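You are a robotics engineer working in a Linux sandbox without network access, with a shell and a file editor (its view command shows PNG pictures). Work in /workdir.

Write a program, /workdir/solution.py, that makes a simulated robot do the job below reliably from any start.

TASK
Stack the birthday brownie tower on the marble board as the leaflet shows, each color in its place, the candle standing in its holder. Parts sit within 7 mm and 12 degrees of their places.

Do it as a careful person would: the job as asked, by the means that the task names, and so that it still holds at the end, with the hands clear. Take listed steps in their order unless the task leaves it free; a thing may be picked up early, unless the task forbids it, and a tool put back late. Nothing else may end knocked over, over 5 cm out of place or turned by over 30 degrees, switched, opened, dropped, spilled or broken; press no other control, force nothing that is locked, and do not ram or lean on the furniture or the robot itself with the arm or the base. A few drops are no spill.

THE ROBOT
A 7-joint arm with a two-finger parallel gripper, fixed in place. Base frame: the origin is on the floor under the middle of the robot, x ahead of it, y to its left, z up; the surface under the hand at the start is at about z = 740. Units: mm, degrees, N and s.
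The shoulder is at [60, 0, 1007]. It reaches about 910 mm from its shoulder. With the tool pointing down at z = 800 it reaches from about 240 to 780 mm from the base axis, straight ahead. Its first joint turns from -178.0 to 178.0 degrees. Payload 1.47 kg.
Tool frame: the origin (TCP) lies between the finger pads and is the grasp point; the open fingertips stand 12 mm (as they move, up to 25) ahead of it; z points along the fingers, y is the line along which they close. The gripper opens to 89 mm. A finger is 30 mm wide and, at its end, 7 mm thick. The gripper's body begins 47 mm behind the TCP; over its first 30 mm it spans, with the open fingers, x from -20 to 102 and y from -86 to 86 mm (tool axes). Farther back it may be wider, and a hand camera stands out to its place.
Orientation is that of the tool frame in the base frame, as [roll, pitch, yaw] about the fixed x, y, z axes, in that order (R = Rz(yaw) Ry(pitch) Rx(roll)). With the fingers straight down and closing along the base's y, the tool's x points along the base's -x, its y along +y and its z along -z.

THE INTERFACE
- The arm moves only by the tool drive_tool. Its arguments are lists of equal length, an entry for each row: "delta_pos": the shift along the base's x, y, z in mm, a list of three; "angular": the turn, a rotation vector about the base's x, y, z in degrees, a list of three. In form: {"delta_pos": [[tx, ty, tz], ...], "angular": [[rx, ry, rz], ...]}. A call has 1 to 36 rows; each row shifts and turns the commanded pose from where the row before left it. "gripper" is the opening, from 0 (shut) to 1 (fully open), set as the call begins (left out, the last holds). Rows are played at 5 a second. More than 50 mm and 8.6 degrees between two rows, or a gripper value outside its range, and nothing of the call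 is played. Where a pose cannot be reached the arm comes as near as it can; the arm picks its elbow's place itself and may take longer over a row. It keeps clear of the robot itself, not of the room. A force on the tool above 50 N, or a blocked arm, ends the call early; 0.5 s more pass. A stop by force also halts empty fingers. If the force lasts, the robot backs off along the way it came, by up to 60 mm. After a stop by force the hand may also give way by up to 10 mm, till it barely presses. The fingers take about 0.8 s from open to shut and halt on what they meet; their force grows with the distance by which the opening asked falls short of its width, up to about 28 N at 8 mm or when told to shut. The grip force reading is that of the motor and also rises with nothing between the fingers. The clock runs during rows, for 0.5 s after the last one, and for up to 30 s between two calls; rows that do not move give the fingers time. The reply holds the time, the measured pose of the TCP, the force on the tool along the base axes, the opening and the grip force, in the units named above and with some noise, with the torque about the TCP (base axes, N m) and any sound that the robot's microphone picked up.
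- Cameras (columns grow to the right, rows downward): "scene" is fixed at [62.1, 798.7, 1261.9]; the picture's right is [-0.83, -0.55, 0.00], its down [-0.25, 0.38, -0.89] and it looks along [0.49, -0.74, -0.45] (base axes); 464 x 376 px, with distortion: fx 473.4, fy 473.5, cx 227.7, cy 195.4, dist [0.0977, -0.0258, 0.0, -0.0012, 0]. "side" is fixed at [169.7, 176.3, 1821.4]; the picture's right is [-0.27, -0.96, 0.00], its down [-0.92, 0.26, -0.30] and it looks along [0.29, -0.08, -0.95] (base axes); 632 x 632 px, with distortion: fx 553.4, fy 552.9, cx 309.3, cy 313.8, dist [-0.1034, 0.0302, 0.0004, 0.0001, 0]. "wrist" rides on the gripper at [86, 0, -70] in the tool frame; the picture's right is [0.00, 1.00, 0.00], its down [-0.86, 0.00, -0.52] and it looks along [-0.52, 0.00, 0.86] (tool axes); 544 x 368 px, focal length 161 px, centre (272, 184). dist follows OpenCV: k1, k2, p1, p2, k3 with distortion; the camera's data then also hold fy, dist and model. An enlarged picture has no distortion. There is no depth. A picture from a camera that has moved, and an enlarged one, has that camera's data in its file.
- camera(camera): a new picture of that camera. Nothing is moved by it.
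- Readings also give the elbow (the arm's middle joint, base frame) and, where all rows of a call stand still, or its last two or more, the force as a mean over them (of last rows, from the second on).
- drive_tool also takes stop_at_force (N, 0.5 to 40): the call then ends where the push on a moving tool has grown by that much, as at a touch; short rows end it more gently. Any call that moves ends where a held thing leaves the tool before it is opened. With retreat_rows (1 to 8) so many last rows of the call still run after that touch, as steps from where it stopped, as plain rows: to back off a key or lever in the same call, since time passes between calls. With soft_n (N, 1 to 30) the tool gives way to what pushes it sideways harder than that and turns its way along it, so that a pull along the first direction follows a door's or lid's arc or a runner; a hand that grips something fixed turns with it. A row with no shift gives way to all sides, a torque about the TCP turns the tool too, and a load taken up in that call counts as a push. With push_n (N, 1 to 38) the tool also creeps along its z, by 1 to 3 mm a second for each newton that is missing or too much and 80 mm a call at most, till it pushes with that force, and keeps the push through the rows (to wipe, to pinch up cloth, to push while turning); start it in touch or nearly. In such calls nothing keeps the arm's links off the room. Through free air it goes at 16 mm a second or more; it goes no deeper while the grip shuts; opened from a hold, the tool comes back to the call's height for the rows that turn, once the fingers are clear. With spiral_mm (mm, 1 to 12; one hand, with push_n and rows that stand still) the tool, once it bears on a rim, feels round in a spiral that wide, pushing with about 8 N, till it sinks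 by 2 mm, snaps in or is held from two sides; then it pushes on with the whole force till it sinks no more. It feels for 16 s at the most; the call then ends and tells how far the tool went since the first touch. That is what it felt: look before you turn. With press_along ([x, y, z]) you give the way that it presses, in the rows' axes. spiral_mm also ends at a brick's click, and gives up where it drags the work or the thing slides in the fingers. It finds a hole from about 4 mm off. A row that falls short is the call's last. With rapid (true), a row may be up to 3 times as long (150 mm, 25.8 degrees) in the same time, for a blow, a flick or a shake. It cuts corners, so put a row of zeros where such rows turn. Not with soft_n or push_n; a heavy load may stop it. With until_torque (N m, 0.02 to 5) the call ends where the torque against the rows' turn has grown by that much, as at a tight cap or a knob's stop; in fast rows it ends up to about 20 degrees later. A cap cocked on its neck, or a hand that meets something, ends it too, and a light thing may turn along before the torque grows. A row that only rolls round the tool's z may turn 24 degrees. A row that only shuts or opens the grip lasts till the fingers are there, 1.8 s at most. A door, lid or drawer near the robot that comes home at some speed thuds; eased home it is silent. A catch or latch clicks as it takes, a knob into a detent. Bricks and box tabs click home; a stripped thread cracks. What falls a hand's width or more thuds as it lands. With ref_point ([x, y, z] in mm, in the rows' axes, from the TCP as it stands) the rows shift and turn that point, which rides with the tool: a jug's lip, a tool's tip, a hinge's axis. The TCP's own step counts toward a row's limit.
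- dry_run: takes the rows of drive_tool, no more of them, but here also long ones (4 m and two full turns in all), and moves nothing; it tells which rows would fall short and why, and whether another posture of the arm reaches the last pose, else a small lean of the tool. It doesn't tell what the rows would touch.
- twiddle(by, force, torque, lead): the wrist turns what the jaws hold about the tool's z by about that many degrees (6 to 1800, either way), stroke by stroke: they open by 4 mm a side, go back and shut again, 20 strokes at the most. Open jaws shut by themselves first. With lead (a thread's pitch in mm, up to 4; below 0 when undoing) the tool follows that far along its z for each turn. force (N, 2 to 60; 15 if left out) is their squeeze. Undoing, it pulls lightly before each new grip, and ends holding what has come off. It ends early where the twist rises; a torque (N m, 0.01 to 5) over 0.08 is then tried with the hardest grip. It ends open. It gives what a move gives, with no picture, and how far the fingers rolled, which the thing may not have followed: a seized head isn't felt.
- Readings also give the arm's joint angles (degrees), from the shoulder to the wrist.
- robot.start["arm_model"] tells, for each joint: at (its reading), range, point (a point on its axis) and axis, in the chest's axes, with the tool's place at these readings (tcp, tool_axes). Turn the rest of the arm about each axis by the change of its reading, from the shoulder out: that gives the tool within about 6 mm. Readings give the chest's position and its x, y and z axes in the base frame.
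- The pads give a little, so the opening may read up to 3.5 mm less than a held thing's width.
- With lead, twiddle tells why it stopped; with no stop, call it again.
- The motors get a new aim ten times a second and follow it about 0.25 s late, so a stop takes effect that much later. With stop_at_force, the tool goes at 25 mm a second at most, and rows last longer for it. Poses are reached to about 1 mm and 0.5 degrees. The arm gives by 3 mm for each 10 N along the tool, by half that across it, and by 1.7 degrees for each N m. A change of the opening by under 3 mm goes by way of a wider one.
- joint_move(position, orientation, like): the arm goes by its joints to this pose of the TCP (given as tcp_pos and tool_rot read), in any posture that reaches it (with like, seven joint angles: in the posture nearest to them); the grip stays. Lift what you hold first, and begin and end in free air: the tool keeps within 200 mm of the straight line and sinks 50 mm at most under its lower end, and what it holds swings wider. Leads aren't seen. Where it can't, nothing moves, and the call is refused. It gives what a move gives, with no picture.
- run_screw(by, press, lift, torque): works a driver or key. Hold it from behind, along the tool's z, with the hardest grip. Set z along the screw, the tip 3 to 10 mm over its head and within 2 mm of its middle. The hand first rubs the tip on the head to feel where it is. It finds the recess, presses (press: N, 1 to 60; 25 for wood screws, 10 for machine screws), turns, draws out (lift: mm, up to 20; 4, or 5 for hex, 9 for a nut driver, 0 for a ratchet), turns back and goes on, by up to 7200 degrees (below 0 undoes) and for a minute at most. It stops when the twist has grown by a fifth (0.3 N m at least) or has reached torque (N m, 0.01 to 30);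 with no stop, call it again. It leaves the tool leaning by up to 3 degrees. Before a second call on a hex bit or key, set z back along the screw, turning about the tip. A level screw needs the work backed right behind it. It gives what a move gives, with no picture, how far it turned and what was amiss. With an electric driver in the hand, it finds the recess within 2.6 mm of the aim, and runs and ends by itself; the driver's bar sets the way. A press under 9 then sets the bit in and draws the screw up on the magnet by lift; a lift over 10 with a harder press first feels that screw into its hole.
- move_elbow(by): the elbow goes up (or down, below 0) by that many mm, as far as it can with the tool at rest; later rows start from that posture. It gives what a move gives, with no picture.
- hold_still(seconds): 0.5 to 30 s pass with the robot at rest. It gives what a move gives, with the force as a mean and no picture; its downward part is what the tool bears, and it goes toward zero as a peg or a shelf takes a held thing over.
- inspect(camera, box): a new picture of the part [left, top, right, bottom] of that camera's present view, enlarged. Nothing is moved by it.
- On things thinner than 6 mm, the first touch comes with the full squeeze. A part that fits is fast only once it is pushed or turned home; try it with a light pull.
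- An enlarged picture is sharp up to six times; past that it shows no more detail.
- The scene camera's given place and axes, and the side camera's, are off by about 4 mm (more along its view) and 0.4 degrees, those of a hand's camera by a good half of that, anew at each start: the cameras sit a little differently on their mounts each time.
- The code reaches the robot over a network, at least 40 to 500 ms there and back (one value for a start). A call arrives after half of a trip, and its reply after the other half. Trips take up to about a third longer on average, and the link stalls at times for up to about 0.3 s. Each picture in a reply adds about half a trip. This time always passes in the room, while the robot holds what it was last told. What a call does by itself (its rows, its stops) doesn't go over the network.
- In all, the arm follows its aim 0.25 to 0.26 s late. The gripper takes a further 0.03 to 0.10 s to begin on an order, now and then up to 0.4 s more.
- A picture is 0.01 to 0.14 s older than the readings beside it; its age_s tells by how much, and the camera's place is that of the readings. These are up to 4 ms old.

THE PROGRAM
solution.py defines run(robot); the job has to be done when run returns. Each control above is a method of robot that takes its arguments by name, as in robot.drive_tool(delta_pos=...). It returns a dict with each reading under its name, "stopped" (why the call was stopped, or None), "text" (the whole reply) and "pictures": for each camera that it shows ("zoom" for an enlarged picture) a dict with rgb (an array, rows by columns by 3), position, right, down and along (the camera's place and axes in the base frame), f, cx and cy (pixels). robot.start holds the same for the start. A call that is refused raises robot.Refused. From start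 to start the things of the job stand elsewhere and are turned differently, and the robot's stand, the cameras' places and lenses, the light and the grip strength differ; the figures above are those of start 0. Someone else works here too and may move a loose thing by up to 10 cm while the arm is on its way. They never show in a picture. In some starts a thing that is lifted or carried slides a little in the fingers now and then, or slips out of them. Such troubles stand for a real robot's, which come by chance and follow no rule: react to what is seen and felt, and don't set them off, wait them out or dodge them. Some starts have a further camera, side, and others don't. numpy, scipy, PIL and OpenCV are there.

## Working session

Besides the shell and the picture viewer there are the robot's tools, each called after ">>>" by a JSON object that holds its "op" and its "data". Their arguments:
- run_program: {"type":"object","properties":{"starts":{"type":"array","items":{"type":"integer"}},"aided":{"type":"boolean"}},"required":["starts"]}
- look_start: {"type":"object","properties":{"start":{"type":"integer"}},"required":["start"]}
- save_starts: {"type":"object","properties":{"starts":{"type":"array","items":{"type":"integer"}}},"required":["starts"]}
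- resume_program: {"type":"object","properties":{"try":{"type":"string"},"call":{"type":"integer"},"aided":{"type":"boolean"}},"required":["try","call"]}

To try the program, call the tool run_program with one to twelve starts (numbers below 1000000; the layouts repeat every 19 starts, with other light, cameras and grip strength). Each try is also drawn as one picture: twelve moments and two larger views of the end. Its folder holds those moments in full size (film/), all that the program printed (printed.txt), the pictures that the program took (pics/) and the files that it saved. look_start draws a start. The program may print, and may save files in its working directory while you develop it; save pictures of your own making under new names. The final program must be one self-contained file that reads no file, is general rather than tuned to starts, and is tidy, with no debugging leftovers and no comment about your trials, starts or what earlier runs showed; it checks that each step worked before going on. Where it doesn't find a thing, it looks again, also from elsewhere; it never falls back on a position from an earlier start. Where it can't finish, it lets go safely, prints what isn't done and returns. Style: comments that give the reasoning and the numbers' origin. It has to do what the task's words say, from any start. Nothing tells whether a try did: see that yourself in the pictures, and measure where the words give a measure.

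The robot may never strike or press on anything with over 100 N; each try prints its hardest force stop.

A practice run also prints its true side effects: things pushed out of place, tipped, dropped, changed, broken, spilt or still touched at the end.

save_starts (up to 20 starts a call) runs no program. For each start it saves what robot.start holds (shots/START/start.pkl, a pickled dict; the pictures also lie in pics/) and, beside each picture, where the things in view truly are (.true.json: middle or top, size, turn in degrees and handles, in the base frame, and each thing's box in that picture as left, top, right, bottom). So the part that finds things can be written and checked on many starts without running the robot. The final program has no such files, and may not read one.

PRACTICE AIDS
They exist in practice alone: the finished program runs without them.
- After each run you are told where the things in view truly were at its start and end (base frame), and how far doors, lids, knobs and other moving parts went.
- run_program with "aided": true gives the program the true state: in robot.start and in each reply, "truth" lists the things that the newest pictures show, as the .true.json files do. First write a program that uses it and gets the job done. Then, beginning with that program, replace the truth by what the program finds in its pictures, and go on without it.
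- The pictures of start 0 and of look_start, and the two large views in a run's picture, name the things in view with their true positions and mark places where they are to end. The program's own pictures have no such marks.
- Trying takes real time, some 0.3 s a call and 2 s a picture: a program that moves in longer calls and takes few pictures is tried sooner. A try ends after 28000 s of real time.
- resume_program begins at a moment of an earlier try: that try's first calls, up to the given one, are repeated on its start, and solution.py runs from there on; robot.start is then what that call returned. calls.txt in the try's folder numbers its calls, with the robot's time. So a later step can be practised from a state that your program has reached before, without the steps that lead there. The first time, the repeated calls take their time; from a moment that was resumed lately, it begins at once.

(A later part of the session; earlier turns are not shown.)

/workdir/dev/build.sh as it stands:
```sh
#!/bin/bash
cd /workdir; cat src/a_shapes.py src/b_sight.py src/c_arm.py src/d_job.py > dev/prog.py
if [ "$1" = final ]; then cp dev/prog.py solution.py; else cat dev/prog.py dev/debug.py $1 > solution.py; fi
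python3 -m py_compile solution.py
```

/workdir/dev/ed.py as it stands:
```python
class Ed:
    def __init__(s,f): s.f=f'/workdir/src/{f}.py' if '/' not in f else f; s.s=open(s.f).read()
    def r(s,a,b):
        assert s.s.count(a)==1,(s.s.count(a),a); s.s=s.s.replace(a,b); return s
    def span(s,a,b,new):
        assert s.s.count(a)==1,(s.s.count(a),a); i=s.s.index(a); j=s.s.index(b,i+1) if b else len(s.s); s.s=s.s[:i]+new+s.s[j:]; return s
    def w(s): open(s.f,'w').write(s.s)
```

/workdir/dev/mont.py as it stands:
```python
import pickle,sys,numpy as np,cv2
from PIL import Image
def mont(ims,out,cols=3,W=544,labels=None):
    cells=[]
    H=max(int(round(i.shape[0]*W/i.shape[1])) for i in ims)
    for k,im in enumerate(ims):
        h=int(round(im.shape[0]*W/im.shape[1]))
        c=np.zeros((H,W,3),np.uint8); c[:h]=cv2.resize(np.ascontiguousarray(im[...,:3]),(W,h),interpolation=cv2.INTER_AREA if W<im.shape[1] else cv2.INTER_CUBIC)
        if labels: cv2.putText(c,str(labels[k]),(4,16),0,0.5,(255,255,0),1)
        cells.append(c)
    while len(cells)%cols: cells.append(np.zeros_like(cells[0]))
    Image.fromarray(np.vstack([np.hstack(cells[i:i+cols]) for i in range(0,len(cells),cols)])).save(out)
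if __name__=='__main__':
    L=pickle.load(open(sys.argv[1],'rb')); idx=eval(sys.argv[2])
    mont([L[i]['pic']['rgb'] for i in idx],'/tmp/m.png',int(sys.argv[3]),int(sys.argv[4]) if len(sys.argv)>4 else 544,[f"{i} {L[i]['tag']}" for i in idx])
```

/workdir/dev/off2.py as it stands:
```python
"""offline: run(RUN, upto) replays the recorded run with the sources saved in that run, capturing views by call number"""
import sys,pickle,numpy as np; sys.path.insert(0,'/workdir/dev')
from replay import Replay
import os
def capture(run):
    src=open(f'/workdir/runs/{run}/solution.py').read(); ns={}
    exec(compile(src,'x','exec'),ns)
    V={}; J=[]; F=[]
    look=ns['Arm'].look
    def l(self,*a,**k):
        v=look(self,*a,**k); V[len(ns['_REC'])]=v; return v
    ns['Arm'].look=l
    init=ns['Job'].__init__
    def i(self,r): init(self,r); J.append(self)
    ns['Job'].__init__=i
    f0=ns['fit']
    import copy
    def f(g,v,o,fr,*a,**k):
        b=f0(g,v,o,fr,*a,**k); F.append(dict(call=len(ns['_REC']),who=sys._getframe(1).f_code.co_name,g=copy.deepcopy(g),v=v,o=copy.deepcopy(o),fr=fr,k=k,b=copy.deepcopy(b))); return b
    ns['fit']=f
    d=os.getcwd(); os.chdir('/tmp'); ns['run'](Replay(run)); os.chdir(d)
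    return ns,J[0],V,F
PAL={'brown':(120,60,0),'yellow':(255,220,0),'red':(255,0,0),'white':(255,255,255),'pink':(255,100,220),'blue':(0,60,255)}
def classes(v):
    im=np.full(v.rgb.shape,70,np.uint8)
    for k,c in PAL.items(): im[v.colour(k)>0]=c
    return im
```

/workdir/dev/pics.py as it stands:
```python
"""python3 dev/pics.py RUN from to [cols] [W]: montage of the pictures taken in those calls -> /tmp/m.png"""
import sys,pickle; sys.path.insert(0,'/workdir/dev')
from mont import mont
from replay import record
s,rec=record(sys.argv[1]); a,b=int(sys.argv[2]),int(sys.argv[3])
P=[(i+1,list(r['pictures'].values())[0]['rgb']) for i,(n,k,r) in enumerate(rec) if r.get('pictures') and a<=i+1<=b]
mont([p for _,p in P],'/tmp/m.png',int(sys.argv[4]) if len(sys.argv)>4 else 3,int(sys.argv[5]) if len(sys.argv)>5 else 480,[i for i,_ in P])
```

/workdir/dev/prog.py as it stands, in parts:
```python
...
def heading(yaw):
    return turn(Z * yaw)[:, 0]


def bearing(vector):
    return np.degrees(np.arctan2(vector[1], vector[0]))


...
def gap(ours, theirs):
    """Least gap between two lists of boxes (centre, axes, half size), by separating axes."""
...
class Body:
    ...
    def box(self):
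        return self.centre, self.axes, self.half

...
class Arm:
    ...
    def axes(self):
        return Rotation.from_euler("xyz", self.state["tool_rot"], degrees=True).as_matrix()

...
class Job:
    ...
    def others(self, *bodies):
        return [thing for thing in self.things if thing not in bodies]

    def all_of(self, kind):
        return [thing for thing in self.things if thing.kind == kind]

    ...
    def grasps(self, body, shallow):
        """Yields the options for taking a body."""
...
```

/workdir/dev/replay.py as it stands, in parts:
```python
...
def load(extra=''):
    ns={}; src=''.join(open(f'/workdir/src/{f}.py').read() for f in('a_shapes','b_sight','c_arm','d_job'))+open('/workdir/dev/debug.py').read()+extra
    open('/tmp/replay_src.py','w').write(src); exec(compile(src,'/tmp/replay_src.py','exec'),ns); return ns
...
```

>>> {"op": "run_program", "data": {"starts": [115,117], "aided": true}}

```text
start 115: the program ran to its end; ended at 492 s after 352 calls; force stops 0; side effects: none; picture: runs/023_start115/film.png
truly, at the start (base frame, mm): marble board middle [587.0, -4.0, 749.0], turned -90.0 degrees; fudge brownie middle [502.0, 280.0, 758.0], turned -90.0 degrees; blondie middle [614.0, -374.0, 758.0], turned -96.0 degrees; blondie middle [498.0, 426.0, 758.0], turned -87.0 degrees; blondie middle [547.0, -292.0, 758.0], turned -99.0 degrees; blondie middle [579.0, 208.0, 758.0], turned -92.0 degrees; fudge brownie middle [631.0, -228.0, 758.0], turned -94.0 degrees; fudge brownie middle [576.0, 354.0, 758.0], turned -87.0 degrees; fudge brownie middle [538.0, -365.0, 758.0], turned -96.0 degrees; fudge brownie middle [500.0, 353.0, 758.0], turned -85.0 degrees; red velvet square middle [530.0, -437.0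, 758.0], turned -96.0 degrees; fudge brownie middle [578.0, 281.0, 758.0], turned -84.0 degrees; fudge brownie middle [622.0, -301.0, 758.0], turned -100.0 degrees; red velvet square middle [555.0, -220.0, 758.0], turned -96.0 degrees; iced square middle [504.0, 207.0, 758.0], turned -89.0 degrees; candle holder middle [802.0, -157.0, 762.0], turned -64.0 degrees
truly, at the end (base frame, mm): marble board middle [587.0, -4.0, 749.0], turned -90.0 degrees; fudge brownie middle [560.0, -34.0, 772.0], turned 180.0 degrees; blondie middle [614.0, -374.0, 758.0], turned -96.0 degrees; blondie middle [498.0, 426.0, 758.0], turned -87.0 degrees; blondie middle [547.0, -292.0, 758.0], turned -99.0 degrees; blondie middle [579.0, 208.0, 758.0], turned -92.0 degrees; fudge brownie middle [616.0, 24.0, 772.0], turned -91.0 degrees; fudge brownie middle [576.0, 354.0, 758.0], turned -87.0 degrees; fudge brownie middle [538.0, -365.0, 758.0], turned -96.0 degrees; fudge brownie middle [500.0, 353.0, 758.0], turned -85.0 degrees; red velvet square middle [561.0, 26.0, 772.0], turned -90.0 degrees; fudge brownie middle [578.0, 281.0, 758.0], turned -84.0 degrees; fudge brownie middle [683.0, 179.0, 754.0], turned -90.0 degrees; red velvet square middle [616.0, -33.0, 772.0], turned 179.0 degrees; iced square middle [587.0, -4.0, 800.0], turned 180.0 degrees; candle holder middle [587.0, -3.0, 814.0], turned -26.0 degrees
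Looking again (Mishap): test drop
Looking again (Mishap): test drop
Looking again (Mishap): test drop
The tower stands, with holder and candle.
off: 0.7 0.7 2.1 2.9 0.0 1.0
calls 351 t 492 cpu 13

start 117: the program ran to its end; ended at 792 s after 446 calls; force stops 0; side effects: none; picture: runs/023_start117/film.png
truly, at the start (base frame, mm): marble board middle [618.0, 16.0, 749.0], turned -88.0 degrees; fudge brownie middle [537.0, 274.0, 758.0], turned -73.0 degrees; blondie middle [578.0, -333.0, 758.0], turned -68.0 degrees; blondie middle [491.0, 412.0, 758.0], turned -70.0 degrees; blondie middle [480.0, -294.0, 758.0], turned -70.0 degrees; blondie middle [632.0, 228.0, 758.0], turned -75.0 degrees; fudge brownie middle [522.0, -198.0, 758.0], turned -65.0 degrees; fudge brownie middle [586.0, 367.0, 758.0], turned -70.0 degrees; fudge brownie middle [507.0, -362.0, 758.0], turned -68.0 degrees; fudge brownie middle [514.0, 343.0, 758.0], turned -68.0 degrees; red velvet square middle [535.0, -430.0, 758.0], turned -67.0 degrees; fudge brownie middle [609.0, 298.0, 758.0], turned -67.0 degrees; fudge brownie middle [550.0, -266.0, 758.0], turned -71.0 degrees; red velvet square middle [452.0, -227.0, 758.0], turned -67.0 degrees; iced square middle [560.0, 204.0, 758.0], turned -72.0 degrees; candle holder middle [834.0, -130.0, 762.0], turned -95.0 degrees
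truly, at the end (base frame, mm): marble board middle [618.0, 16.0, 749.0], turned -88.0 degrees; fudge brownie middle [590.0, -14.0, 772.0], turned -88.0 degrees; blondie middle [578.0, -333.0, 758.0], turned -68.0 degrees; blondie middle [491.0, 412.0, 758.0], turned -70.0 degrees; blondie middle [480.0, -294.0, 758.0], turned -70.0 degrees; blondie middle [632.0, 228.0, 758.0], turned -75.0 degrees; fudge brownie middle [523.0, -198.0, 758.0], turned -65.0 degrees; fudge brownie middle [586.0, 367.0, 758.0], turned -70.0 degrees; fudge brownie middle [507.0, -362.0, 758.0], turned -68.0 degrees; fudge brownie middle [514.0, 343.0, 758.0], turned -68.0 degrees; red velvet square middle [646.0, -12.0, 772.0], turned 1.0 degrees; fudge brownie middle [646.0, 45.0, 772.0], turned -88.0 degrees; fudge brownie middle [550.0, -266.0, 758.0], turned -71.0 degrees; red velvet square middle [588.0, 47.0, 772.0], turned 2.0 degrees; iced square middle [617.0, 16.0, 800.0], turned 92.0 degrees; candle holder middle [720.0, -55.0, 769.0], turned 38.0 degrees
Looking again (Mishap): test drop
Looking again (Mishap): test drop
Looking again (Mishap): test drop
Looking again (Mishap): no room or reach to take the holder
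Looking again (Mishap): no room or reach to take the holder
Looking again (Mishap): no room or reach to take the holder
Looking again (Mishap): no room or reach to take the holder
Looking again (Mishap): no room or reach to take the holder
Looking again (Mishap): no room or reach to take the holder
Looking again (Mishap): no room or reach to take the holder
Looking again (Mishap): no room or reach to take the holder
Looking again (Mishap): no room or reach to take the holder
Looking again (Mishap): no room or reach to take the holder
Not done: holder; candle
off: 0.7 1.6 0.7 3.6 1.0 132.2/tilt112
calls 445 t 791 cpu 20
```

```bash
cd /workdir; for s in 115 117; do echo == $s; grep -n 'DROP\|fit examine\|!!\|\] park\|\] plant' runs/023_start$s/trace.txt | cut -c1-170 | head -44; done
```

```text
== 115
81:[65 t=97] ## DROP fudge [593.8, -35.1, 850.4]
82:[65 t=97] !! fill test drop
112:[84 t=124]    fit examine fudge [554.1, -18.9, 776.3] yaw -4.0 lean 19.9 m 0.75 s 0.95 d [-2.0, -0.6, 3.7] err [-1.9, -0.9, -2.7] 4.0 tilt 90
113:[84 t=124]    fit examine fudge [556.1, -18.5, 779.2] yaw 166.3 lean 91.7 m 0.97 s 0.85 d [0.0, -0.2, 6.6] err [0.1, -0.5, 0.2] -5.7 tilt 90
125:[93 t=138] park
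141:[111 t=163]    fit examine fudge [682.4, 179.2, 754.2] yaw -1.4 lean 1.5 m 0.98 s 0.95 d [1.5, -0.1, -3.3] err [-0.6, 0.2, 0.2] -1.4 tilt 180
191:[156 t=225] ## DROP iced [565.3, 50.9, 851.7]
192:[156 t=225] !! fill test drop
229:[177 t=254]    fit examine iced [557.7, 135.0, 755.2] yaw -142.1 lean 123.3 m 0.85 s 0.94 d [0.6, -0.1, -3.4] err [0.7, -0.0, 1.2] 0.9 tilt 180
230:[177 t=254]    fit examine iced [557.5, 134.8, 754.6] yaw -141.9 lean 178.9 m 0.93 s 0.94 d [0.4, -0.3, -4.0] err [0.5, -0.2, 0.6] 1.1 tilt 180
236:[184 t=264] park
252:[203 t=295]    fit examine iced [454.6, -180.1, 762.3] yaw -165.7 lean 91.0 m 0.92 s 0.71 d [-16.0, -0.1, -2.8] err [-1.4, -0.1, 1.3] 14.3 tilt 90
253:[203 t=295]    fit examine iced [454.9, -180.3, 762.3] yaw 154.4 lean 91.0 m 0.92 s 0.71 d [-15.7, -0.3, -2.8] err [-1.1, -0.3, 1.3] -25.6 tilt 90
260:[210 t=305] park
276:[228 t=333]    fit examine iced [474.8, -179.5, 754.0] yaw 86.4 lean 2.8 m 0.93 s 0.91 d [4.5, 0.8, -5.6] err [-0.2, -0.5, -0.0] -0.6 tilt 0
277:[228 t=333]    fit examine iced [474.8, -179.4, 753.2] yaw 87.1 lean 0.0 m 0.91 s 0.94 d [-0.0, 0.1, -0.8] err [-0.2, -0.4, -0.8] 0.1 tilt 0
301:[245 t=355] plant holder
309:[256 t=365]    fit examine holder [802.1, -157.0, 762.9] yaw 3.4 lean 4.7 m 0.93 s 0.96 d [-1.9, 1.0, 0.3] err [0.1, -0.0, 0.9] -22.6 tilt 0
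310:[256 t=365]    fit examine holder [801.8, -156.9, 762.3] yaw 3.8 lean 0.0 m 0.92 s 0.97 d [-0.3, 0.2, -0.6] err [-0.2, 0.1, 0.3] -22.2 tilt 0
332:[289 t=409]    fit examine holder [587.6, -3.8, 814.0] yaw -1.1 lean 1.1 m 0.93 s 0.96 d [0.1, 0.1, -0.6] err [-0.4, 0.2, -0.0] 23.9 tilt 0
333:[289 t=409]    fit examine holder [587.7, -3.8, 814.1] yaw -2.3 lean 0.0 m 0.93 s 0.99 d [0.1, 0.1, 0.1] err [-0.3, 0.2, 0.1] 22.7 tilt 0
342:[291 t=413] plant candle
350:[302 t=423]    fit examine candle [825.6, -205.2, 774.1] yaw 5.2 lean 0.1 m 0.89 s 0.85 d [-2.4, 0.8, -2.5] 
351:[302 t=423]    fit examine candle [825.6, -205.2, 774.4] yaw 8.1 lean 0.0 m 0.91 s 0.96 d [-0.0, 0.0, 0.3] 
356:[313 t=437] ## DROP candle [727.4, -124.0, 816.3]
357:[313 t=437] !! plant test drop
387:[325 t=456] plant candle
405:[345 t=482]    fit examine candle [586.5, -3.5, 846.2] yaw 0.9 lean 0.7 m 0.88 s 1.01 d [-1.3, 0.4, 3.1] 
406:[345 t=482]    fit examine candle [586.7, -3.4, 846.2] yaw 1.8 lean 0.0 m 0.89 s 0.94 d [0.1, 0.1, -0.0] 
== 117
64:[49 t=92] ## DROP red [468.8, -202.3, 832.0]
65:[49 t=92] !! fill test drop
102:[70 t=132]    fit examine red [456.5, -208.5, 766.3] yaw 27.9 lean 21.5 m 0.78 s 1.02 d [1.0, -0.2, 7.7] err [-1.5, 0.5, 1.3] 9.9 tilt 90
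103:[70 t=132]    fit examine red [458.2, -208.8, 765.4] yaw -170.0 lean 91.3 m 0.95 s 0.92 d [2.7, -0.5, 6.8] err [0.2, 0.2, 0.4] -8.0 tilt 90
144:[108 t=197] park
157:[125 t=227]    fit examine red [681.0, -210.3, 754.3] yaw 2.9 lean 1.8 m 0.98 s 0.94 d [1.6, -0.3, -7.1] err [0.0, -0.3, 0.3] -0.1 tilt 180
164:[132 t=239] park
177:[149 t=270]    fit examine red [666.5, -210.1, 759.5] yaw -3.3 lean 26.8 m 0.73 s 0.88 d [-13.0, 0.2, -5.5] err [-2.5, -0.1, -1.5] -5.3 tilt 90
178:[149 t=270]    fit examine red [668.3, -210.3, 761.3] yaw 170.8 lean 93.0 m 0.93 s 0.77 d [-11.2, -0.0, -3.7] err [-0.7, -0.3, 0.3] -11.2 tilt 90
187:[158 t=284] park
200:[175 t=313]    fit examine red [674.7, -211.0, 754.1] yaw 2.0 lean 2.1 m 0.97 s 0.89 d [-5.5, -0.2, -9.1] err [-0.3, -0.0, 0.1] -0.0 tilt 0
201:[175 t=313]    fit examine red [674.7, -211.0, 754.3] yaw 2.2 lean 0.0 m 0.97 s 0.97 d [-0.0, 0.0, 0.1] err [-0.3, -0.0, 0.3] 0.2 tilt 0
231:[203 t=361] ## DROP iced [573.2, 145.4, 856.7]
232:[203 t=361] !! fill test drop
269:[224 t=398]    fit examine iced [701.1, 178.2, 754.5] yaw -112.7 lean 128.1 m 0.84 s 0.91 d [2.2, 0.4, -4.0] err [0.1, 0.2, 0.5] 8.3 tilt 180
270:[224 t=398]    fit examine iced [700.8, 178.2, 754.7] yaw -120.4 lean 179.4 m 0.92 s 0.94 d [1.9, 0.4, -3.9] err [-0.2, 0.2, 0.7] 0.6 tilt 180
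275:[231 t=411] park
289:[248 t=440]    fit examine iced [678.6, -193.5, 761.0] yaw 2.4 lean 88.0 m 0.94 s 0.77 d [-1.6, 17.7, -5.1] err [-0.4, -0.5, 0.0] 1.4 tilt 90
290:[248 t=440]    fit examine iced [678.3, -193.4, 761.4] yaw -82.0 lean 88.2 m 0.94 s 0.77 d [-1.9, 17.8, -4.7] err [-0.7, -0.4, 0.4] 7.0 tilt 90
297:[255 t=454] park
310:[272 t=484]    fit examine iced [683.1, -208.6, 753.9] yaw 2.4 lean 4.5 m 0.91 s 0.90 d [2.5, 0.2, -6.1] err [-0.9, 0.4, -0.1] 0.4 tilt 0
311:[272 t=484]    fit examine iced [683.8, -208.8, 753.9] yaw 1.9 lean 0.0 m 0.90 s 0.94 d [0.7, -0.2, -0.0] err [-0.2, 0.2, -0.1] -0.1 tilt 0
335:[290 t=515] plant holder
343:[301 t=529]    fit examine holder [833.9, -130.1, 762.9] yaw 3.5 lean 4.7 m 0.93 s 0.95 d [-3.1, 0.9, 0.3] err [-0.1, -0.1, 0.9] 8.5 tilt 0
344:[301 t=529]    fit examine holder [833.6, -130.2, 762.2] yaw 1.6 lean 0.0 m 0.92 s 0.97 d [-0.3, -0.1, -0.7] err [-0.4, -0.2, 0.2] 6.6 tilt 0
349:[312 t=546] ## DROP holder [657.3, -14.8, 846.4]
350:[312 t=546] !! plant test drop
375:[331 t=581]    fit examine holder [717.9, -49.1, 763.5] yaw -1.7 lean 21.6 m 0.81 s 0.98 d [0.9, 0.9, 4.9] err [-2.1, 5.9, -5.5] -39.7 tilt 112
376:[331 t=581]    fit examine holder [720.0, -54.5, 769.9] yaw -107.6 lean 115.6 m 0.91 s 0.96 d [3.0, -4.5, 11.3] err [-0.0, 0.5, 0.9] 34.4 tilt 112
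385:[333 t=586] plant holder
387:[333 t=586] !! fetch no room or reach to take the holder
388:[333 t=586] !! plant no room or reach to take the holder
418:[345 t=609] plant holder
420:[345 t=609] !! fetch no room or reach to take the holder
421:[345 t=609] !! plant no room or reach to take the holder
451:[357 t=630] plant holder
453:[357 t=630] !! fetch no room or reach to take the holder
454:[357 t=630] !! plant no room or reach to take the holder
484:[369 t=652] plant holder
486:[369 t=652] !! fetch no room or reach to take the holder
487:[369 t=652] !! plant no room or reach to take the holder
517:[381 t=674] plant holder
519:[381 t=674] !! fetch no room or reach to take the holder
520:[381 t=674] !! plant no room or reach to take the holder
```

View /workdir/runs/023_start117/film.png

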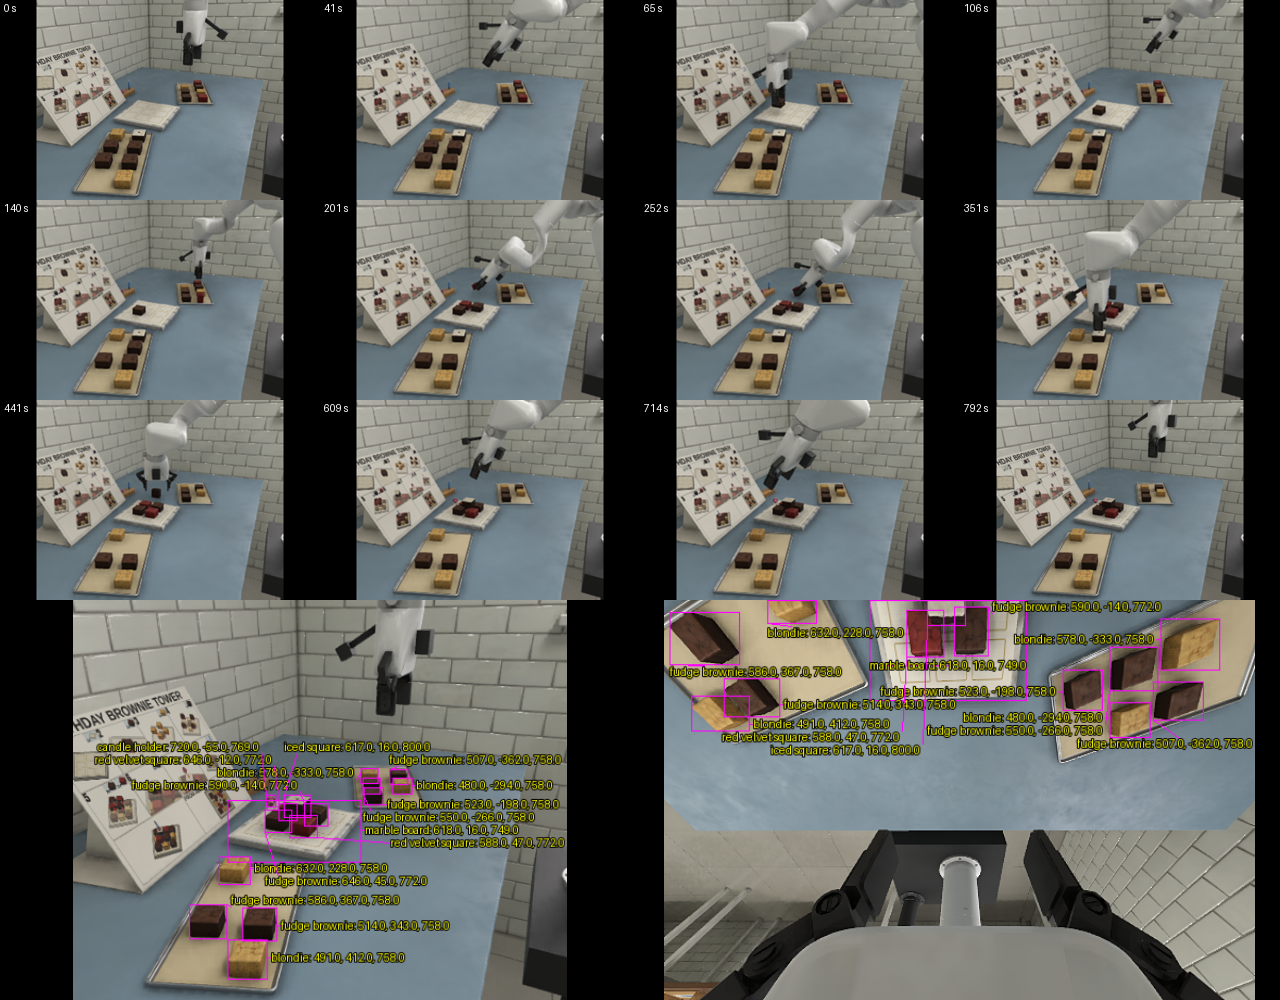

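```bash
cd /workdir && cat > /tmp/g.py <<'E'
import sys,numpy as np; sys.path.insert(0,'/workdir/dev')
from off2 import capture
ns,job,V,F=capture('023_start117')
h=job.all_of('holder')[0]; print('>>',h.centre,h.lean,h.axes[:,2])
for o in sorted(job.grasps(h,False),key=lambda o:o.cost)[:10]:
    ours=sum(ns['hand_boxes'](o.pose[:3],ns['attitude'](*o.pose[3:]),o.opening),[])
    g=sorted((round(ns['gap'](ours,[t.box]),1),t.kind) for t in job.others(h))[:2]
    print('>>',round(o.cost),np.round(o.pose),o.opening,g)
E
python3 /tmp/g.py 2>&1 | grep '>>\|Error'
```

```text
>> [719.98511898 -54.53974099 769.86968841] 115.64388227667364 [-0.44786535  0.7823818  -0.43277633]
>> 250 [717. -50. 787. 120. -30.] 34 [(np.float64(-3.7), 'fudge'), (np.float64(-0.5), 'board')]
>> 265 [717. -50. 787. 120. -30.] 30 [(np.float64(-3.7), 'fudge'), (np.float64(-0.7), 'board')]
>> 270 [718. -51. 786. 120. -20.] 34 [(np.float64(-0.5), 'board'), (np.float64(8.2), 'iced')]
>> 275 [716. -48. 786. -60.  41.] 34 [(np.float64(-0.6), 'board'), (np.float64(1.6), 'iced')]
>> 285 [718. -51. 786. 120. -20.] 30 [(np.float64(-0.7), 'board'), (np.float64(8.2), 'iced')]
>> 290 [719. -53. 785. 120. -10.] 34 [(np.float64(-0.5), 'board'), (np.float64(9.3), 'iced')]
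>> 290 [716. -48. 786. -60.  41.] 30 [(np.float64(-0.7), 'board'), (np.float64(1.6), 'iced')]
>> 291 [717. -49. 787. -60.  33.] 34 [(np.float64(-0.6), 'board'), (np.float64(12.6), 'iced')]
>> 305 [719. -53. 785. 120. -10.] 30 [(np.float64(-0.7), 'board'), (np.float64(9.3), 'iced')]
>> 306 [717. -49. 787. -60.  33.] 30 [(np.float64(-0.7), 'board'), (np.float64(12.6), 'iced')]
```

```bash
cd /workdir && cat > /tmp/e.py <<'E'
import sys; sys.path.insert(0,'/workdir/dev')
from ed import Ed
e=Ed('d_job')
e.r('''        # The table counts as 4 mm lower, since the fingertips may go right down to it.
        table = (np.array([700, 0, self.table - 104]), np.eye(3), np.array([500, 900, 100]))
        return gap(ours, [table] + [thing.box for thing in self.others(aim_at)])
''','''        # The table and all that is beneath the body count as 4 mm lower: the fingertips may go right down to them.
        table = (np.array([700, 0, self.table - 104]), np.eye(3), np.array([500, 900, 100]))
        return gap(ours, [table] + [(thing.centre - Z * 4 * bool(aim_at and thing.top < aim_at.centre[2]), *thing.box[1:])
                                    for thing in self.others(aim_at)])
''')
e.r('''        if pin and abs(up[2]) > 0.95:
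            yaws = range(-90, 91, 15)
        elif pin:
            yaws = [bearing(up), bearing(-up)]
        else:
            levelest = min(abs(body.axes[2, :2]))
            yaws = [bearing(np.cross(axis, Z) * sign) for axis in body.axes.T[:2] for sign in (1, -1)
                    if abs(axis[2]) < levelest + 0.15]
        best, tilts = (25, (25, 33, 41, 10, 0, -10, -20, -30)) if pin else (0, (0, 15, 30, -15, -30))
        for yaw, tilt in itertools.product(yaws, tilts):
            slant = np.degrees(np.arctan2(up @ heading(yaw), up[2]))
''','''        skews = [0]
        if pin and abs(up[2]) > 0.95:
            yaws = range(-90, 91, 15)
        elif pin:
            yaws, skews = [bearing(up), bearing(-up)], [0, 20, -20]     # closing pads swivel a lying pin into line
        else:
            levelest = min(abs(body.axes[2, :2]))
            yaws = [bearing(np.cross(axis, Z) * sign) for axis in body.axes.T[:2] for sign in (1, -1)
                    if abs(axis[2]) < levelest + 0.15]
        best, tilts = (25, (25, 33, 41, 10, 0, -10, -20, -30)) if pin else (0, (0, 15, 30, -15, -30))
        for yaw, skew, tilt in itertools.product(yaws, skews, tilts):
            slant = np.degrees(np.arctan2(up @ heading(yaw), up[2]))
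''')
e.r('''                yield (awkward + abs(yaw - bearing(body.centre)) / 8 + abs(yaw - self.arm.aim[3]) / 15
                       + 30 * (abs(yaw) > 135)), yaw, tilt, slant
''','''                yield (awkward + abs(yaw - bearing(body.centre)) / 8 + abs(yaw - self.arm.aim[3]) / 15
                       + 30 * (abs(yaw) > 135) + 5 * abs(skew)), yaw + skew, tilt, slant
''')
e.w()
E
python3 /tmp/e.py; python3 dev/replay.py 022_start120 | tail -3; cat > /tmp/cfg.py <<'E'
_DROPS = {3: [('blondie', 3, 0.9, 0, 0), ('fudge', 6, 0.85, 0, 0), ('holder', 1, 0.8, 0, 0)],
          12: [('fudge', 4, 0.8, 0, 0), ('red', 2, 0.75, 0, 0), ('candle', 1, 0.85, 0, 0)],
          16: [('blondie', 1, 0.1, 0, 0), ('iced', 1, 0.9, 0, 0), ('holder', 1, 0.95, 0, 0)]}
_CAP = 900
E
dev/build.sh "dev/drop.py /tmp/cfg.py"
```

```text
The tower stands, with holder and candle.
calls 333 t 452 cpu 8
```

>>> {"op": "run_program", "data": {"starts": [136,145,149], "aided": true}}

```text
start 136: the program ran to its end; ended at 842 s after 574 calls; force stops 0; side effects: none; picture: runs/024_start136/film.png
truly, at the start (base frame, mm): marble board middle [618.0, 16.0, 749.0], turned -88.0 degrees; fudge brownie middle [537.0, 274.0, 758.0], turned -73.0 degrees; blondie middle [578.0, -333.0, 758.0], turned -68.0 degrees; blondie middle [491.0, 412.0, 758.0], turned -70.0 degrees; blondie middle [480.0, -294.0, 758.0], turned -70.0 degrees; blondie middle [632.0, 228.0, 758.0], turned -75.0 degrees; fudge brownie middle [522.0, -198.0, 758.0], turned -65.0 degrees; fudge brownie middle [586.0, 367.0, 758.0], turned -70.0 degrees; fudge brownie middle [507.0, -362.0, 758.0], turned -68.0 degrees; fudge brownie middle [514.0, 343.0, 758.0], turned -68.0 degrees; red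 velvet square middle [535.0, -430.0, 758.0], turned -67.0 degrees; fudge brownie middle [609.0, 298.0, 758.0], turned -67.0 degrees; fudge brownie middle [550.0, -266.0, 758.0], turned -71.0 degrees; red velvet square middle [452.0, -227.0, 758.0], turned -67.0 degrees; iced square middle [560.0, 204.0, 758.0], turned -72.0 degrees; candle holder middle [834.0, -130.0, 762.0], turned -95.0 degrees
truly, at the end (base frame, mm): marble board middle [618.0, 16.0, 749.0], turned -88.0 degrees; fudge brownie middle [676.0, -39.0, 772.0], turned -89.0 degrees; blondie middle [616.0, 71.0, 772.0], turned 1.0 degrees; blondie middle [620.0, -41.0, 772.0], turned 1.0 degrees; blondie middle [560.0, 15.0, 772.0], turned -89.0 degrees; blondie middle [674.0, 18.0, 772.0], turned -89.0 degrees; fudge brownie middle [619.0, 16.0, 772.0], turned 2.0 degrees; fudge brownie middle [561.0, -47.0, 772.0], turned -89.0 degrees; fudge brownie middle [590.0, -15.0, 800.0], turned -89.0 degrees; fudge brownie middle [560.0, 75.0, 772.0], turned -89.0 degrees; red velvet square middle [589.0, 47.0, 800.0], turned 1.0 degrees; fudge brownie middle [673.0, 77.0, 772.0], turned -89.0 degrees; fudge brownie middle [646.0, 45.0, 800.0], turned -89.0 degrees; red velvet square middle [647.0, -13.0, 800.0], turned 1.0 degrees; iced square middle [615.0, 16.0, 828.0], turned -89.0 degrees; candle holder middle [615.0, 16.0, 842.0], turned -91.0 degrees
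Looking again (Mishap): stopped in row 8: the held thing left the tool; the commanded pose is now the measured one
Looking again (Mishap): test drop
Looking again (Mishap): stopped in row 6: the held thing left the tool; the commanded pose is now the measured one
Looking again (Mishap): test drop
Looking again (Mishap): test drop
The tower stands, with holder and candle.
off: 1.0 1.0 1.4 2.0 0.0 2.0 1.0 4.1 4.5 0.7 1.6 1.6 3.5 3.0 3.0
calls 573 t 842 cpu 19

start 145: the program ran to its end; ended at 873 s after 494 calls; force stops 0; side effects: none; picture: runs/024_start145/film.png
truly, at the start (base frame, mm): marble board middle [629.0, 18.0, 749.0], turned -88.0 degrees; fudge brownie middle [612.0, 271.0, 758.0], turned -73.0 degrees; blondie middle [530.0, -357.0, 758.0], turned -110.0 degrees; blondie middle [566.0, 410.0, 758.0], turned -70.0 degrees; blondie middle [483.0, -262.0, 758.0], turned -112.0 degrees; blondie middle [707.0, 226.0, 758.0], turned -75.0 degrees; fudge brownie middle [579.0, -220.0, 758.0], turned -107.0 degrees; fudge brownie middle [661.0, 364.0, 758.0], turned -70.0 degrees; fudge brownie middle [458.0, -331.0, 758.0], turned -110.0 degrees; fudge brownie middle [589.0, 340.0, 758.0], turned -68.0 degrees; red velvet square middle [433.0, -400.0, 758.0], turned -109.0 degrees; fudge brownie middle [684.0, 295.0, 758.0], turned -67.0 degrees; fudge brownie middle [555.0, -288.0, 758.0], turned -113.0 degrees; red velvet square middle [508.0, -194.0, 758.0], turned -109.0 degrees; iced square middle [635.0, 202.0, 758.0], turned -72.0 degrees; candle holder middle [767.0, -167.0, 762.0], turned -73.0 degrees
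truly, at the end (base frame, mm): marble board middle [629.0, 18.0, 749.0], turned -88.0 degrees; fudge brownie middle [689.0, -41.0, 772.0], turned -89.0 degrees; blondie middle [628.0, 75.0, 772.0], turned -178.0 degrees; blondie middle [630.0, -40.0, 772.0], turned 1.0 degrees; blondie middle [571.0, 18.0, 772.0], turned -88.0 degrees; blondie middle [686.0, 20.0, 772.0], turned -88.0 degrees; fudge brownie middle [629.0, 18.0, 772.0], turned -89.0 degrees; fudge brownie middle [657.0, 48.0, 800.0], turned -88.0 degrees; fudge brownie middle [601.0, -10.0, 800.0], turned -89.0 degrees; fudge brownie middle [574.0, -43.0, 772.0], turned -89.0 degrees; red velvet square middle [597.0, 47.0, 800.0], turned -89.0 degrees; fudge brownie middle [687.0, 80.0, 772.0], turned -89.0 degrees; fudge brownie middle [567.0, 73.0, 772.0], turned -178.0 degrees; red velvet square middle [659.0, -10.0, 800.0], turned -179.0 degrees; iced square middle [628.0, 19.0, 828.0], turned -89.0 degrees; candle holder middle [629.0, 19.0, 842.0], turned -45.0 degrees
Looking again (Mishap): test drop
Looking again (Mishap): stopped in row 9: the held thing left the tool; the commanded pose is now the measured one
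Looking again (Mishap): test drop
Looking again (Mishap): test drop
The tower stands, with holder and candle.
off: 0.0 0.0 2.2 1.0 1.4 4.3 4.2 3.0 2.0 0.7 0.7 1.6 2.9 1.4 1.0
calls 493 t 872 cpu 16

start 149: the program ran to its end; ended at 955 s after 616 calls; force stops 0; side effects: none; picture: runs/024_start149/film.png
truly, at the start (base frame, mm): marble board middle [585.0, -5.0, 749.0], turned -80.0 degrees; fudge brownie middle [538.0, 287.0, 758.0], turned -105.0 degrees; blondie middle [667.0, -360.0, 758.0], turned -84.0 degrees; blondie middle [572.0, 429.0, 758.0], turned -102.0 degrees; blondie middle [584.0, -295.0, 758.0], turned -87.0 degrees; blondie middle [594.0, 198.0, 758.0], turned -107.0 degrees; fudge brownie middle [652.0, -215.0, 758.0], turned -81.0 degrees; fudge brownie middle [629.0, 340.0, 758.0], turned -102.0 degrees; fudge brownie middle [591.0, -368.0, 758.0], turned -84.0 degrees; fudge brownie middle [555.0, 358.0, 758.0], turned -100.0 degrees; red velvet square middle [598.0, -440.0, 758.0], turned -84.0 degrees; fudge brownie middle [612.0, 269.0, 758.0], turned -99.0 degrees; fudge brownie middle [659.0, -287.0, 758.0], turned -87.0 degrees; red velvet square middle [577.0, -222.0, 758.0], turned -84.0 degrees; iced square middle [521.0, 216.0, 758.0], turned -104.0 degrees; candle holder middle [789.0, -101.0, 762.0], turned -103.0 degrees
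truly, at the end (base frame, mm): marble board middle [585.0, -5.0, 749.0], turned -80.0 degrees; fudge brownie middle [655.0, -54.0, 772.0], turned -170.0 degrees; blondie middle [576.0, 53.0, 772.0], turned -170.0 degrees; blondie middle [595.0, -63.0, 772.0], turned -81.0 degrees; blondie middle [526.0, -14.0, 772.0], turned -80.0 degrees; blondie middle [641.0, 5.0, 772.0], turned -81.0 degrees; fudge brownie middle [587.0, -4.0, 772.0], turned -80.0 degrees; fudge brownie middle [610.0, 28.0, 800.0], turned -80.0 degrees; fudge brownie middle [542.0, -73.0, 772.0], turned 10.0 degrees; fudge brownie middle [563.0, -37.0, 800.0], turned -80.0 degrees; red velvet square middle [549.0, 18.0, 800.0], turned -170.0 degrees; fudge brownie middle [635.0, 63.0, 772.0], turned -81.0 degrees; fudge brownie middle [517.0, 39.0, 772.0], turned -170.0 degrees; red velvet square middle [619.0, -28.0, 800.0], turned -170.0 degrees; iced square middle [586.0, -5.0, 828.0], turned -80.0 degrees; candle holder middle [604.0, -171.0, 755.0], turned -54.0 degrees
Looking again (Mishap): test drop
Looking again (Mishap): test drop
Looking again (Mishap): test drop
Looking again (Mishap): the fingers closed to 4 mm on the holder
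Looking again (Mishap): the fingers closed to 4 mm on the holder
Looking again (Mishap): the fingers met something on their way down to the holder
Looking again (Mishap): the fingers met something on their way down to the holder
Looking again (Mishap): the fingers met something on their way down to the holder
Looking again (Mishap): the fingers met something on their way down to the holder
Looking again (Mishap): the fingers met something on their way down to the holder
Looking again (Mishap): the fingers met something on their way down to the holder
Looking again (Mishap): the fingers met something on their way down to the holder
Looking again (Mishap): the fingers met something on their way down to the holder
Not done: holder; candle
off: 2.2 0.2 3.0 2.1 1.9 4.2 4.8 3.0 3.8 1.9 1.0 1.5 3.0 1.0 188.4/tilt180
calls 615 t 954 cpu 29
```

```bash
cd /workdir; awk '/DROP holder/{f=1} f' runs/024_start149/trace.txt | grep 'holder\|!!' | grep -v 'fit refit\|plant holder$\|!! plant' | cut -c1-180 | head -40; for s in 136 145; do echo == $s; grep -n 'DROP\|STOP\|fit examine\|\] park' runs/024_start$s/trace.txt | cut -c1-150 | awk '!/lean 0.0/' | head -30; done
```

```text
[337 t=513] ## DROP holder [595.0, -11.0, 902.2]
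[349 t=532] examine holder
[358 t=545]    fit examine holder [582.0, -168.5, 748.3] yaw -2.7 lean 4.0 m 0.86 s 1.04 d [0.0, -1.5, 7.7] err [0.0, -0.5, -6.7] 8.3 tilt 180
[358 t=545]    fit examine holder [582.1, -168.1, 748.2] yaw -3.9 lean 0.0 m 0.86 s 0.98 d [0.1, 0.4, -0.1] err [0.1, -0.1, -6.8] 7.1 tilt 180
[366 t=557] !! fetch the fingers closed to 4 mm on the holder
[378 t=577] examine holder
[387 t=590]    fit examine holder [595.5, -167.3, 748.2] yaw -5.0 lean 7.5 m 0.86 s 1.03 d [-1.5, -0.3, 7.7] err [-0.5, -0.3, -6.8] -23.0 tilt 180
[395 t=602] !! fetch the fingers closed to 4 mm on the holder
[407 t=622] examine holder
[416 t=634]    fit examine holder [602.9, -170.6, 749.1] yaw -2.8 lean 17.6 m 0.87 s 1.04 d [-0.1, -0.6, 8.5] err [-1.1, 0.4, -5.9] -38.8 tilt 180
[416 t=634]    fit examine holder [604.1, -171.0, 754.8] yaw -49.2 lean 179.8 m 0.89 s 1.03 d [1.1, -1.0, 14.3] err [0.1, -0.0, -0.2] 4.8 tilt 180
[422 t=644] !! fetch the fingers met something on their way down to the holder
[434 t=664] examine holder
[443 t=677]    fit examine holder [602.8, -170.9, 749.1] yaw -1.2 lean 17.4 m 0.87 s 1.03 d [-0.2, -0.9, 8.5] err [-1.2, 0.1, -5.9] -37.2 tilt 180
[443 t=677]    fit examine holder [604.0, -171.1, 754.9] yaw -41.7 lean 179.7 m 0.90 s 1.02 d [1.0, -1.1, 14.4] err [0.0, -0.1, -0.1] 12.3 tilt 180
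[449 t=687] !! fetch the fingers met something on their way down to the holder
[461 t=707] examine holder
[470 t=720]    fit examine holder [603.2, -171.5, 748.9] yaw 1.4 lean 14.8 m 0.86 s 1.03 d [0.2, -1.5, 8.4] err [-0.8, -0.5, -6.1] -34.6 tilt 180
[470 t=720]    fit examine holder [604.1, -171.2, 754.8] yaw -90.9 lean 178.9 m 0.90 s 1.02 d [1.1, -1.2, 14.3] err [0.1, -0.2, -0.2] -36.9 tilt 180
[476 t=729] !! fetch the fingers met something on their way down to the holder
[488 t=749] examine holder
[497 t=762]    fit examine holder [602.8, -170.9, 748.9] yaw 1.1 lean 14.6 m 0.86 s 1.03 d [-0.2, -0.9, 8.3] err [-1.2, 0.1, -6.1] -34.9 tilt 180
[497 t=762]    fit examine holder [603.9, -171.0, 754.6] yaw -47.3 lean 179.7 m 0.89 s 1.02 d [0.9, -1.0, 14.0] err [-0.1, 0.0, -0.4] 6.7 tilt 180
[503 t=772] !! fetch the fingers met something on their way down to the holder
[515 t=792] examine holder
[524 t=805]    fit examine holder [603.3, -171.2, 749.0] yaw -1.0 lean 14.3 m 0.87 s 1.02 d [0.3, -1.2, 8.5] err [-0.7, -0.2, -6.0] -37.0 tilt 180
[524 t=805]    fit examine holder [604.1, -171.0, 754.8] yaw -89.6 lean 179.5 m 0.90 s 1.02 d [1.1, -1.0, 14.2] err [0.1, -0.0, -0.2] -35.6 tilt 180
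[530 t=815] !! fetch the fingers met something on their way down to the holder
[542 t=835] examine holder
[551 t=847]    fit examine holder [603.4, -171.3, 749.0] yaw 3.1 lean 13.4 m 0.87 s 1.03 d [0.4, -1.3, 8.5] err [-0.6, -0.3, -6.0] -32.9 tilt 180
[551 t=847]    fit examine holder [604.2, -171.0, 754.9] yaw -86.4 lean 179.8 m 0.90 s 1.02 d [1.2, -1.0, 14.4] err [0.2, -0.0, -0.1] -32.4 tilt 180
[557 t=858] !! fetch the fingers met something on their way down to the holder
[569 t=878] examine holder
[578 t=891]    fit examine holder [603.1, -171.3, 749.2] yaw -8.1 lean 14.4 m 0.86 s 1.03 d [0.1, -1.3, 8.6] err [-0.9, -0.3, -5.8] -44.1 tilt 180
[578 t=891]    fit examine holder [604.0, -171.3, 754.9] yaw -46.3 lean 179.9 m 0.89 s 1.03 d [1.0, -1.3, 14.4] err [-0.0, -0.3, -0.1] 7.7 tilt 180
[584 t=902] !! fetch the fingers met something on their way down to the holder
[596 t=922] examine holder
[605 t=935]    fit examine holder [603.1, -171.3, 749.0] yaw -5.1 lean 14.8 m 0.86 s 1.03 d [0.1, -1.3, 8.5] err [-0.9, -0.3, -6.0] -41.1 tilt 180
[605 t=935]    fit examine holder [604.1, -171.2, 754.8] yaw -49.6 lean 179.2 m 0.90 s 1.03 d [1.1, -1.2, 14.2] err [0.1, -0.2, -0.2] 4.4 tilt 180
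[611 t=946] !! fetch the fingers met something on their way down to the holder
== 136
83:[67 t=105]    STOP stopped in row 8: the held thing left the tool; the commanded pose is now the measured one
135:[90 t=142]    fit examine blondie [502.9, 355.1, 786.0] yaw 13.7 lean 1.0 m 0.97 s 1.21 d [1.6, -12.0, 27.8] err [-0.1, 0.1, -0.0] -0.3 tilt 0
142:[100 t=157] ## DROP blondie [606.2, 49.4, 841.4]
172:[119 t=188]    fit examine blondie [605.7, 114.0, 772.3] yaw -5.6 lean 1.6 m 0.98 s 0.99 d [-0.6, 0.1, 0.1] err [-0.3, 0.0, 0.3] -0.6 tilt 180
184:[128 t=202] park
197:[145 t=228]    fit examine blondie [665.8, -210.7, 759.0] yaw -2.3 lean 21.9 m 0.76 s 0.86 d [-15.2, 0.5, -8.7] err [-2.2, 0.3, -2.0] -3.3 tilt 90
198:[145 t=228]    fit examine blondie [667.3, -211.4, 760.7] yaw 154.5 lean 91.7 m 0.97 s 0.76 d [-13.7, -0.1, -7.0] err [-0.7, -0.4, -0.3] -26.5 til
244:[185 t=284] park
257:[201 t=308]    fit examine blondie [680.8, -209.8, 753.8] yaw 0.1 lean 1.1 m 0.98 s 0.92 d [-0.3, 0.7, -9.7] err [-0.2, 0.2, -0.2] 0.1 tilt 0
281:[226 t=344]    fit examine fudge [513.9, 342.9, 758.1] yaw 21.8 lean 0.1 m 0.98 s 0.93 d [-0.6, -1.6, -0.1] err [-0.1, -0.1, 0.1] -0.2 tilt 0
322:[264 t=395]    STOP stopped in row 6: the held thing left the tool; the commanded pose is now the measured one
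348:[285 t=428]    fit examine fudge [681.3, -46.9, 772.4] yaw 0.8 lean 2.1 m 0.98 s 0.97 d [-0.2, 0.2, 0.2] err [0.3, 0.1, 0.4] -0.2 tilt 0
380:[311 t=465] ## DROP fudge [601.9, 63.6, 841.4]
405:[330 t=494]    fit examine fudge [601.7, 65.3, 800.0] yaw 21.0 lean 1.9 m 0.98 s 0.90 d [0.2, -0.3, -0.2] err [-0.3, 0.3, 0.0] 0.0 tilt 0
579:[461 t=679]    fit examine holder [833.9, -130.6, 762.7] yaw 4.5 lean 5.0 m 0.93 s 0.96 d [-3.1, 0.4, 0.6] err [-0.1, -0.6, 0.7] 9.5 tilt 0
585:[472 t=693] ## DROP holder [660.4, -16.5, 880.8]
602:[491 t=723]    fit examine holder [663.8, -16.1, 829.0] yaw -7.4 lean 3.2 m 0.90 s 1.11 d [0.8, 0.9, 14.8] err [-0.2, -0.1, 0.0] 2.6 tilt 0
645:[522 t=768]    fit examine holder [615.0, 15.3, 841.6] yaw 2.0 lean 1.8 m 0.92 s 0.95 d [-0.8, 0.1, -0.6] err [-0.0, 0.3, -0.4] 3.0 tilt 0
672:[535 t=784]    fit examine candle [829.0, -184.9, 773.6] yaw 2.0 lean 0.3 m 0.89 s 0.89 d [1.0, 0.1, -2.6] 
695:[567 t=831]    fit examine candle [614.7, 16.7, 874.3] yaw -1.5 lean 0.6 m 0.88 s 1.03 d [-0.4, 0.5, 3.6] 
== 145
172:[142 t=253] ## DROP fudge [614.7, -42.2, 839.9]
197:[161 t=287]    fit examine fudge [618.3, -42.0, 800.1] yaw 64.1 lean 0.7 m 0.98 s 0.92 d [0.2, 0.3, -0.1] err [0.3, 0.0, 0.1] 0.1 tilt 0
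293:[237 t=419]    STOP stopped in row 9: the held thing left the tool; the commanded pose is now the measured one
330:[260 t=462]    fit examine fudge [501.9, -226.8, 757.9] yaw -14.1 lean 1.3 m 0.98 s 0.96 d [0.8, 0.1, -0.3] err [-0.1, 0.2, -0.1] -0.1 tilt 0
353:[286 t=508] ## DROP red [579.9, -88.2, 841.5]
391:[307 t=546]    fit examine red [585.4, -152.7, 762.6] yaw -10.6 lean 9.9 m 0.80 s 1.01 d [-0.6, -0.8, 4.4] err [-0.6, -0.7, 1.6] -2.6 tilt 90
392:[307 t=546]    fit examine red [585.7, -151.9, 761.1] yaw 172.3 lean 90.0 m 0.95 s 0.89 d [-0.2, -0.0, 2.9] err [-0.3, 0.1, 0.1] 0.3 tilt 90
397:[314 t=561] park
413:[333 t=597]    fit examine red [468.0, 241.2, 754.0] yaw 0.1 lean 3.1 m 0.97 s 0.92 d [-2.7, 0.5, -6.2] err [-0.0, 0.2, 0.0] 0.1 tilt 0
486:[380 t=674]    fit examine holder [767.3, -166.7, 761.8] yaw 6.2 lean 0.5 m 0.93 s 0.97 d [-0.7, 0.3, -0.4] err [0.3, 0.3, -0.2] -10.8 tilt 0
509:[414 t=734]    fit examine holder [628.6, 18.6, 841.6] yaw 2.8 lean 1.3 m 0.93 s 0.95 d [0.4, 0.2, -0.7] err [-0.4, -0.4, -0.4] -42.2 tilt 0
537:[428 t=755]    fit examine candle [782.5, -218.5, 774.0] yaw 2.4 lean 0.2 m 0.88 s 0.87 d [-0.5, -0.5, -2.2] 
544:[439 t=774] ## DROP candle [649.4, -13.1, 917.6]
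562:[458 t=808]    fit examine candle [653.9, -14.8, 844.0] yaw -16.0 lean 1.4 m 0.83 s 1.35 d [-0.1, -0.8, 15.8] 
563:[458 t=808]    fit examine candle [653.9, -14.7, 844.3] yaw -5.4 lean 1.8 m 0.81 s 1.34 d [-0.1, -0.7, 16.1] 
605:[487 t=859]    fit examine candle [628.5, 18.8, 873.8] yaw -1.9 lean 0.9 m 0.87 s 1.00 d [-0.3, 0.1, 3.2] 
```

```bash
cd /workdir && cat > /tmp/p.py <<'E'
import pickle,numpy as np
s,rec=pickle.load(open('runs/024_start149/rec.pkl','rb'))
for a in (422,449,476,503,557):
  for i in range(a-2,a+1):
    n,k,r=rec[i-1]
    if n=='drive_tool': print(i,np.round(np.sum(k['delta_pos'],0),1),len(k['delta_pos']),r['tcp_pos'],r['tool_rot'],r['contact_force'],r['gripper_width'],(r['stopped'] or '')[:20])
E
python3 /tmp/p.py; python3 dev/pics.py 024_start149 408 422 4 400
```

```text
421 [-0.8 -0.1  0. ] 3 [607.9, -172.4, 813.7] [-179.9, 30.1, -15.0] [0.1, 0.3, 0.8] 33.8 
422 [  0.   0. -45.] 13 [608.0, -172.3, 772.8] [-180.0, 30.1, -15.0] [-0.1, 0.5, 0.2] 33.8 stopped in row 11: t
448 [-0.6  0.   0. ] 3 [607.4, -171.5, 813.3] [180.0, 29.9, -0.1] [0.3, 0.1, 0.3] 33.7 
449 [  0.   0. -45.] 13 [607.6, -172.2, 772.9] [180.0, 29.9, -0.2] [-0.1, -0.4, 0.4] 33.7 stopped in row 11: t
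475 [-0.4  0.2  0. ] 3 [607.5, -170.3, 814.6] [-180.0, 30.1, 15.0] [-0.1, -0.1, -0.1] 34.0 
476 [  0.    0.  -45.3] 13 [607.4, -169.7, 772.6] [-180.0, 30.1, 15.0] [1.1, -0.1, 0.2] 34.0 stopped in row 11: t
502 [-0.9  0.2  0. ] 3 [606.8, -173.1, 813.5] [179.9, 29.8, -30.3] [-0.9, -0.5, -0.6] 34.2 
503 [  0.   0. -45.] 13 [607.4, -173.3, 772.6] [179.9, 29.8, -30.2] [0.2, 0.2, -0.5] 34.2 stopped in row 11: t
556 [-0.5  0.1  0. ] 3 [607.0, -174.9, 814.7] [179.9, 29.9, -45.1] [0.5, -0.6, -0.6] 33.5 
557 [  0.   0. -45.] 13 [607.1, -174.2, 773.5] [179.9, 29.9, -45.1] [0.3, -0.6, 0.3] 33.5 stopped in row 11: t
```

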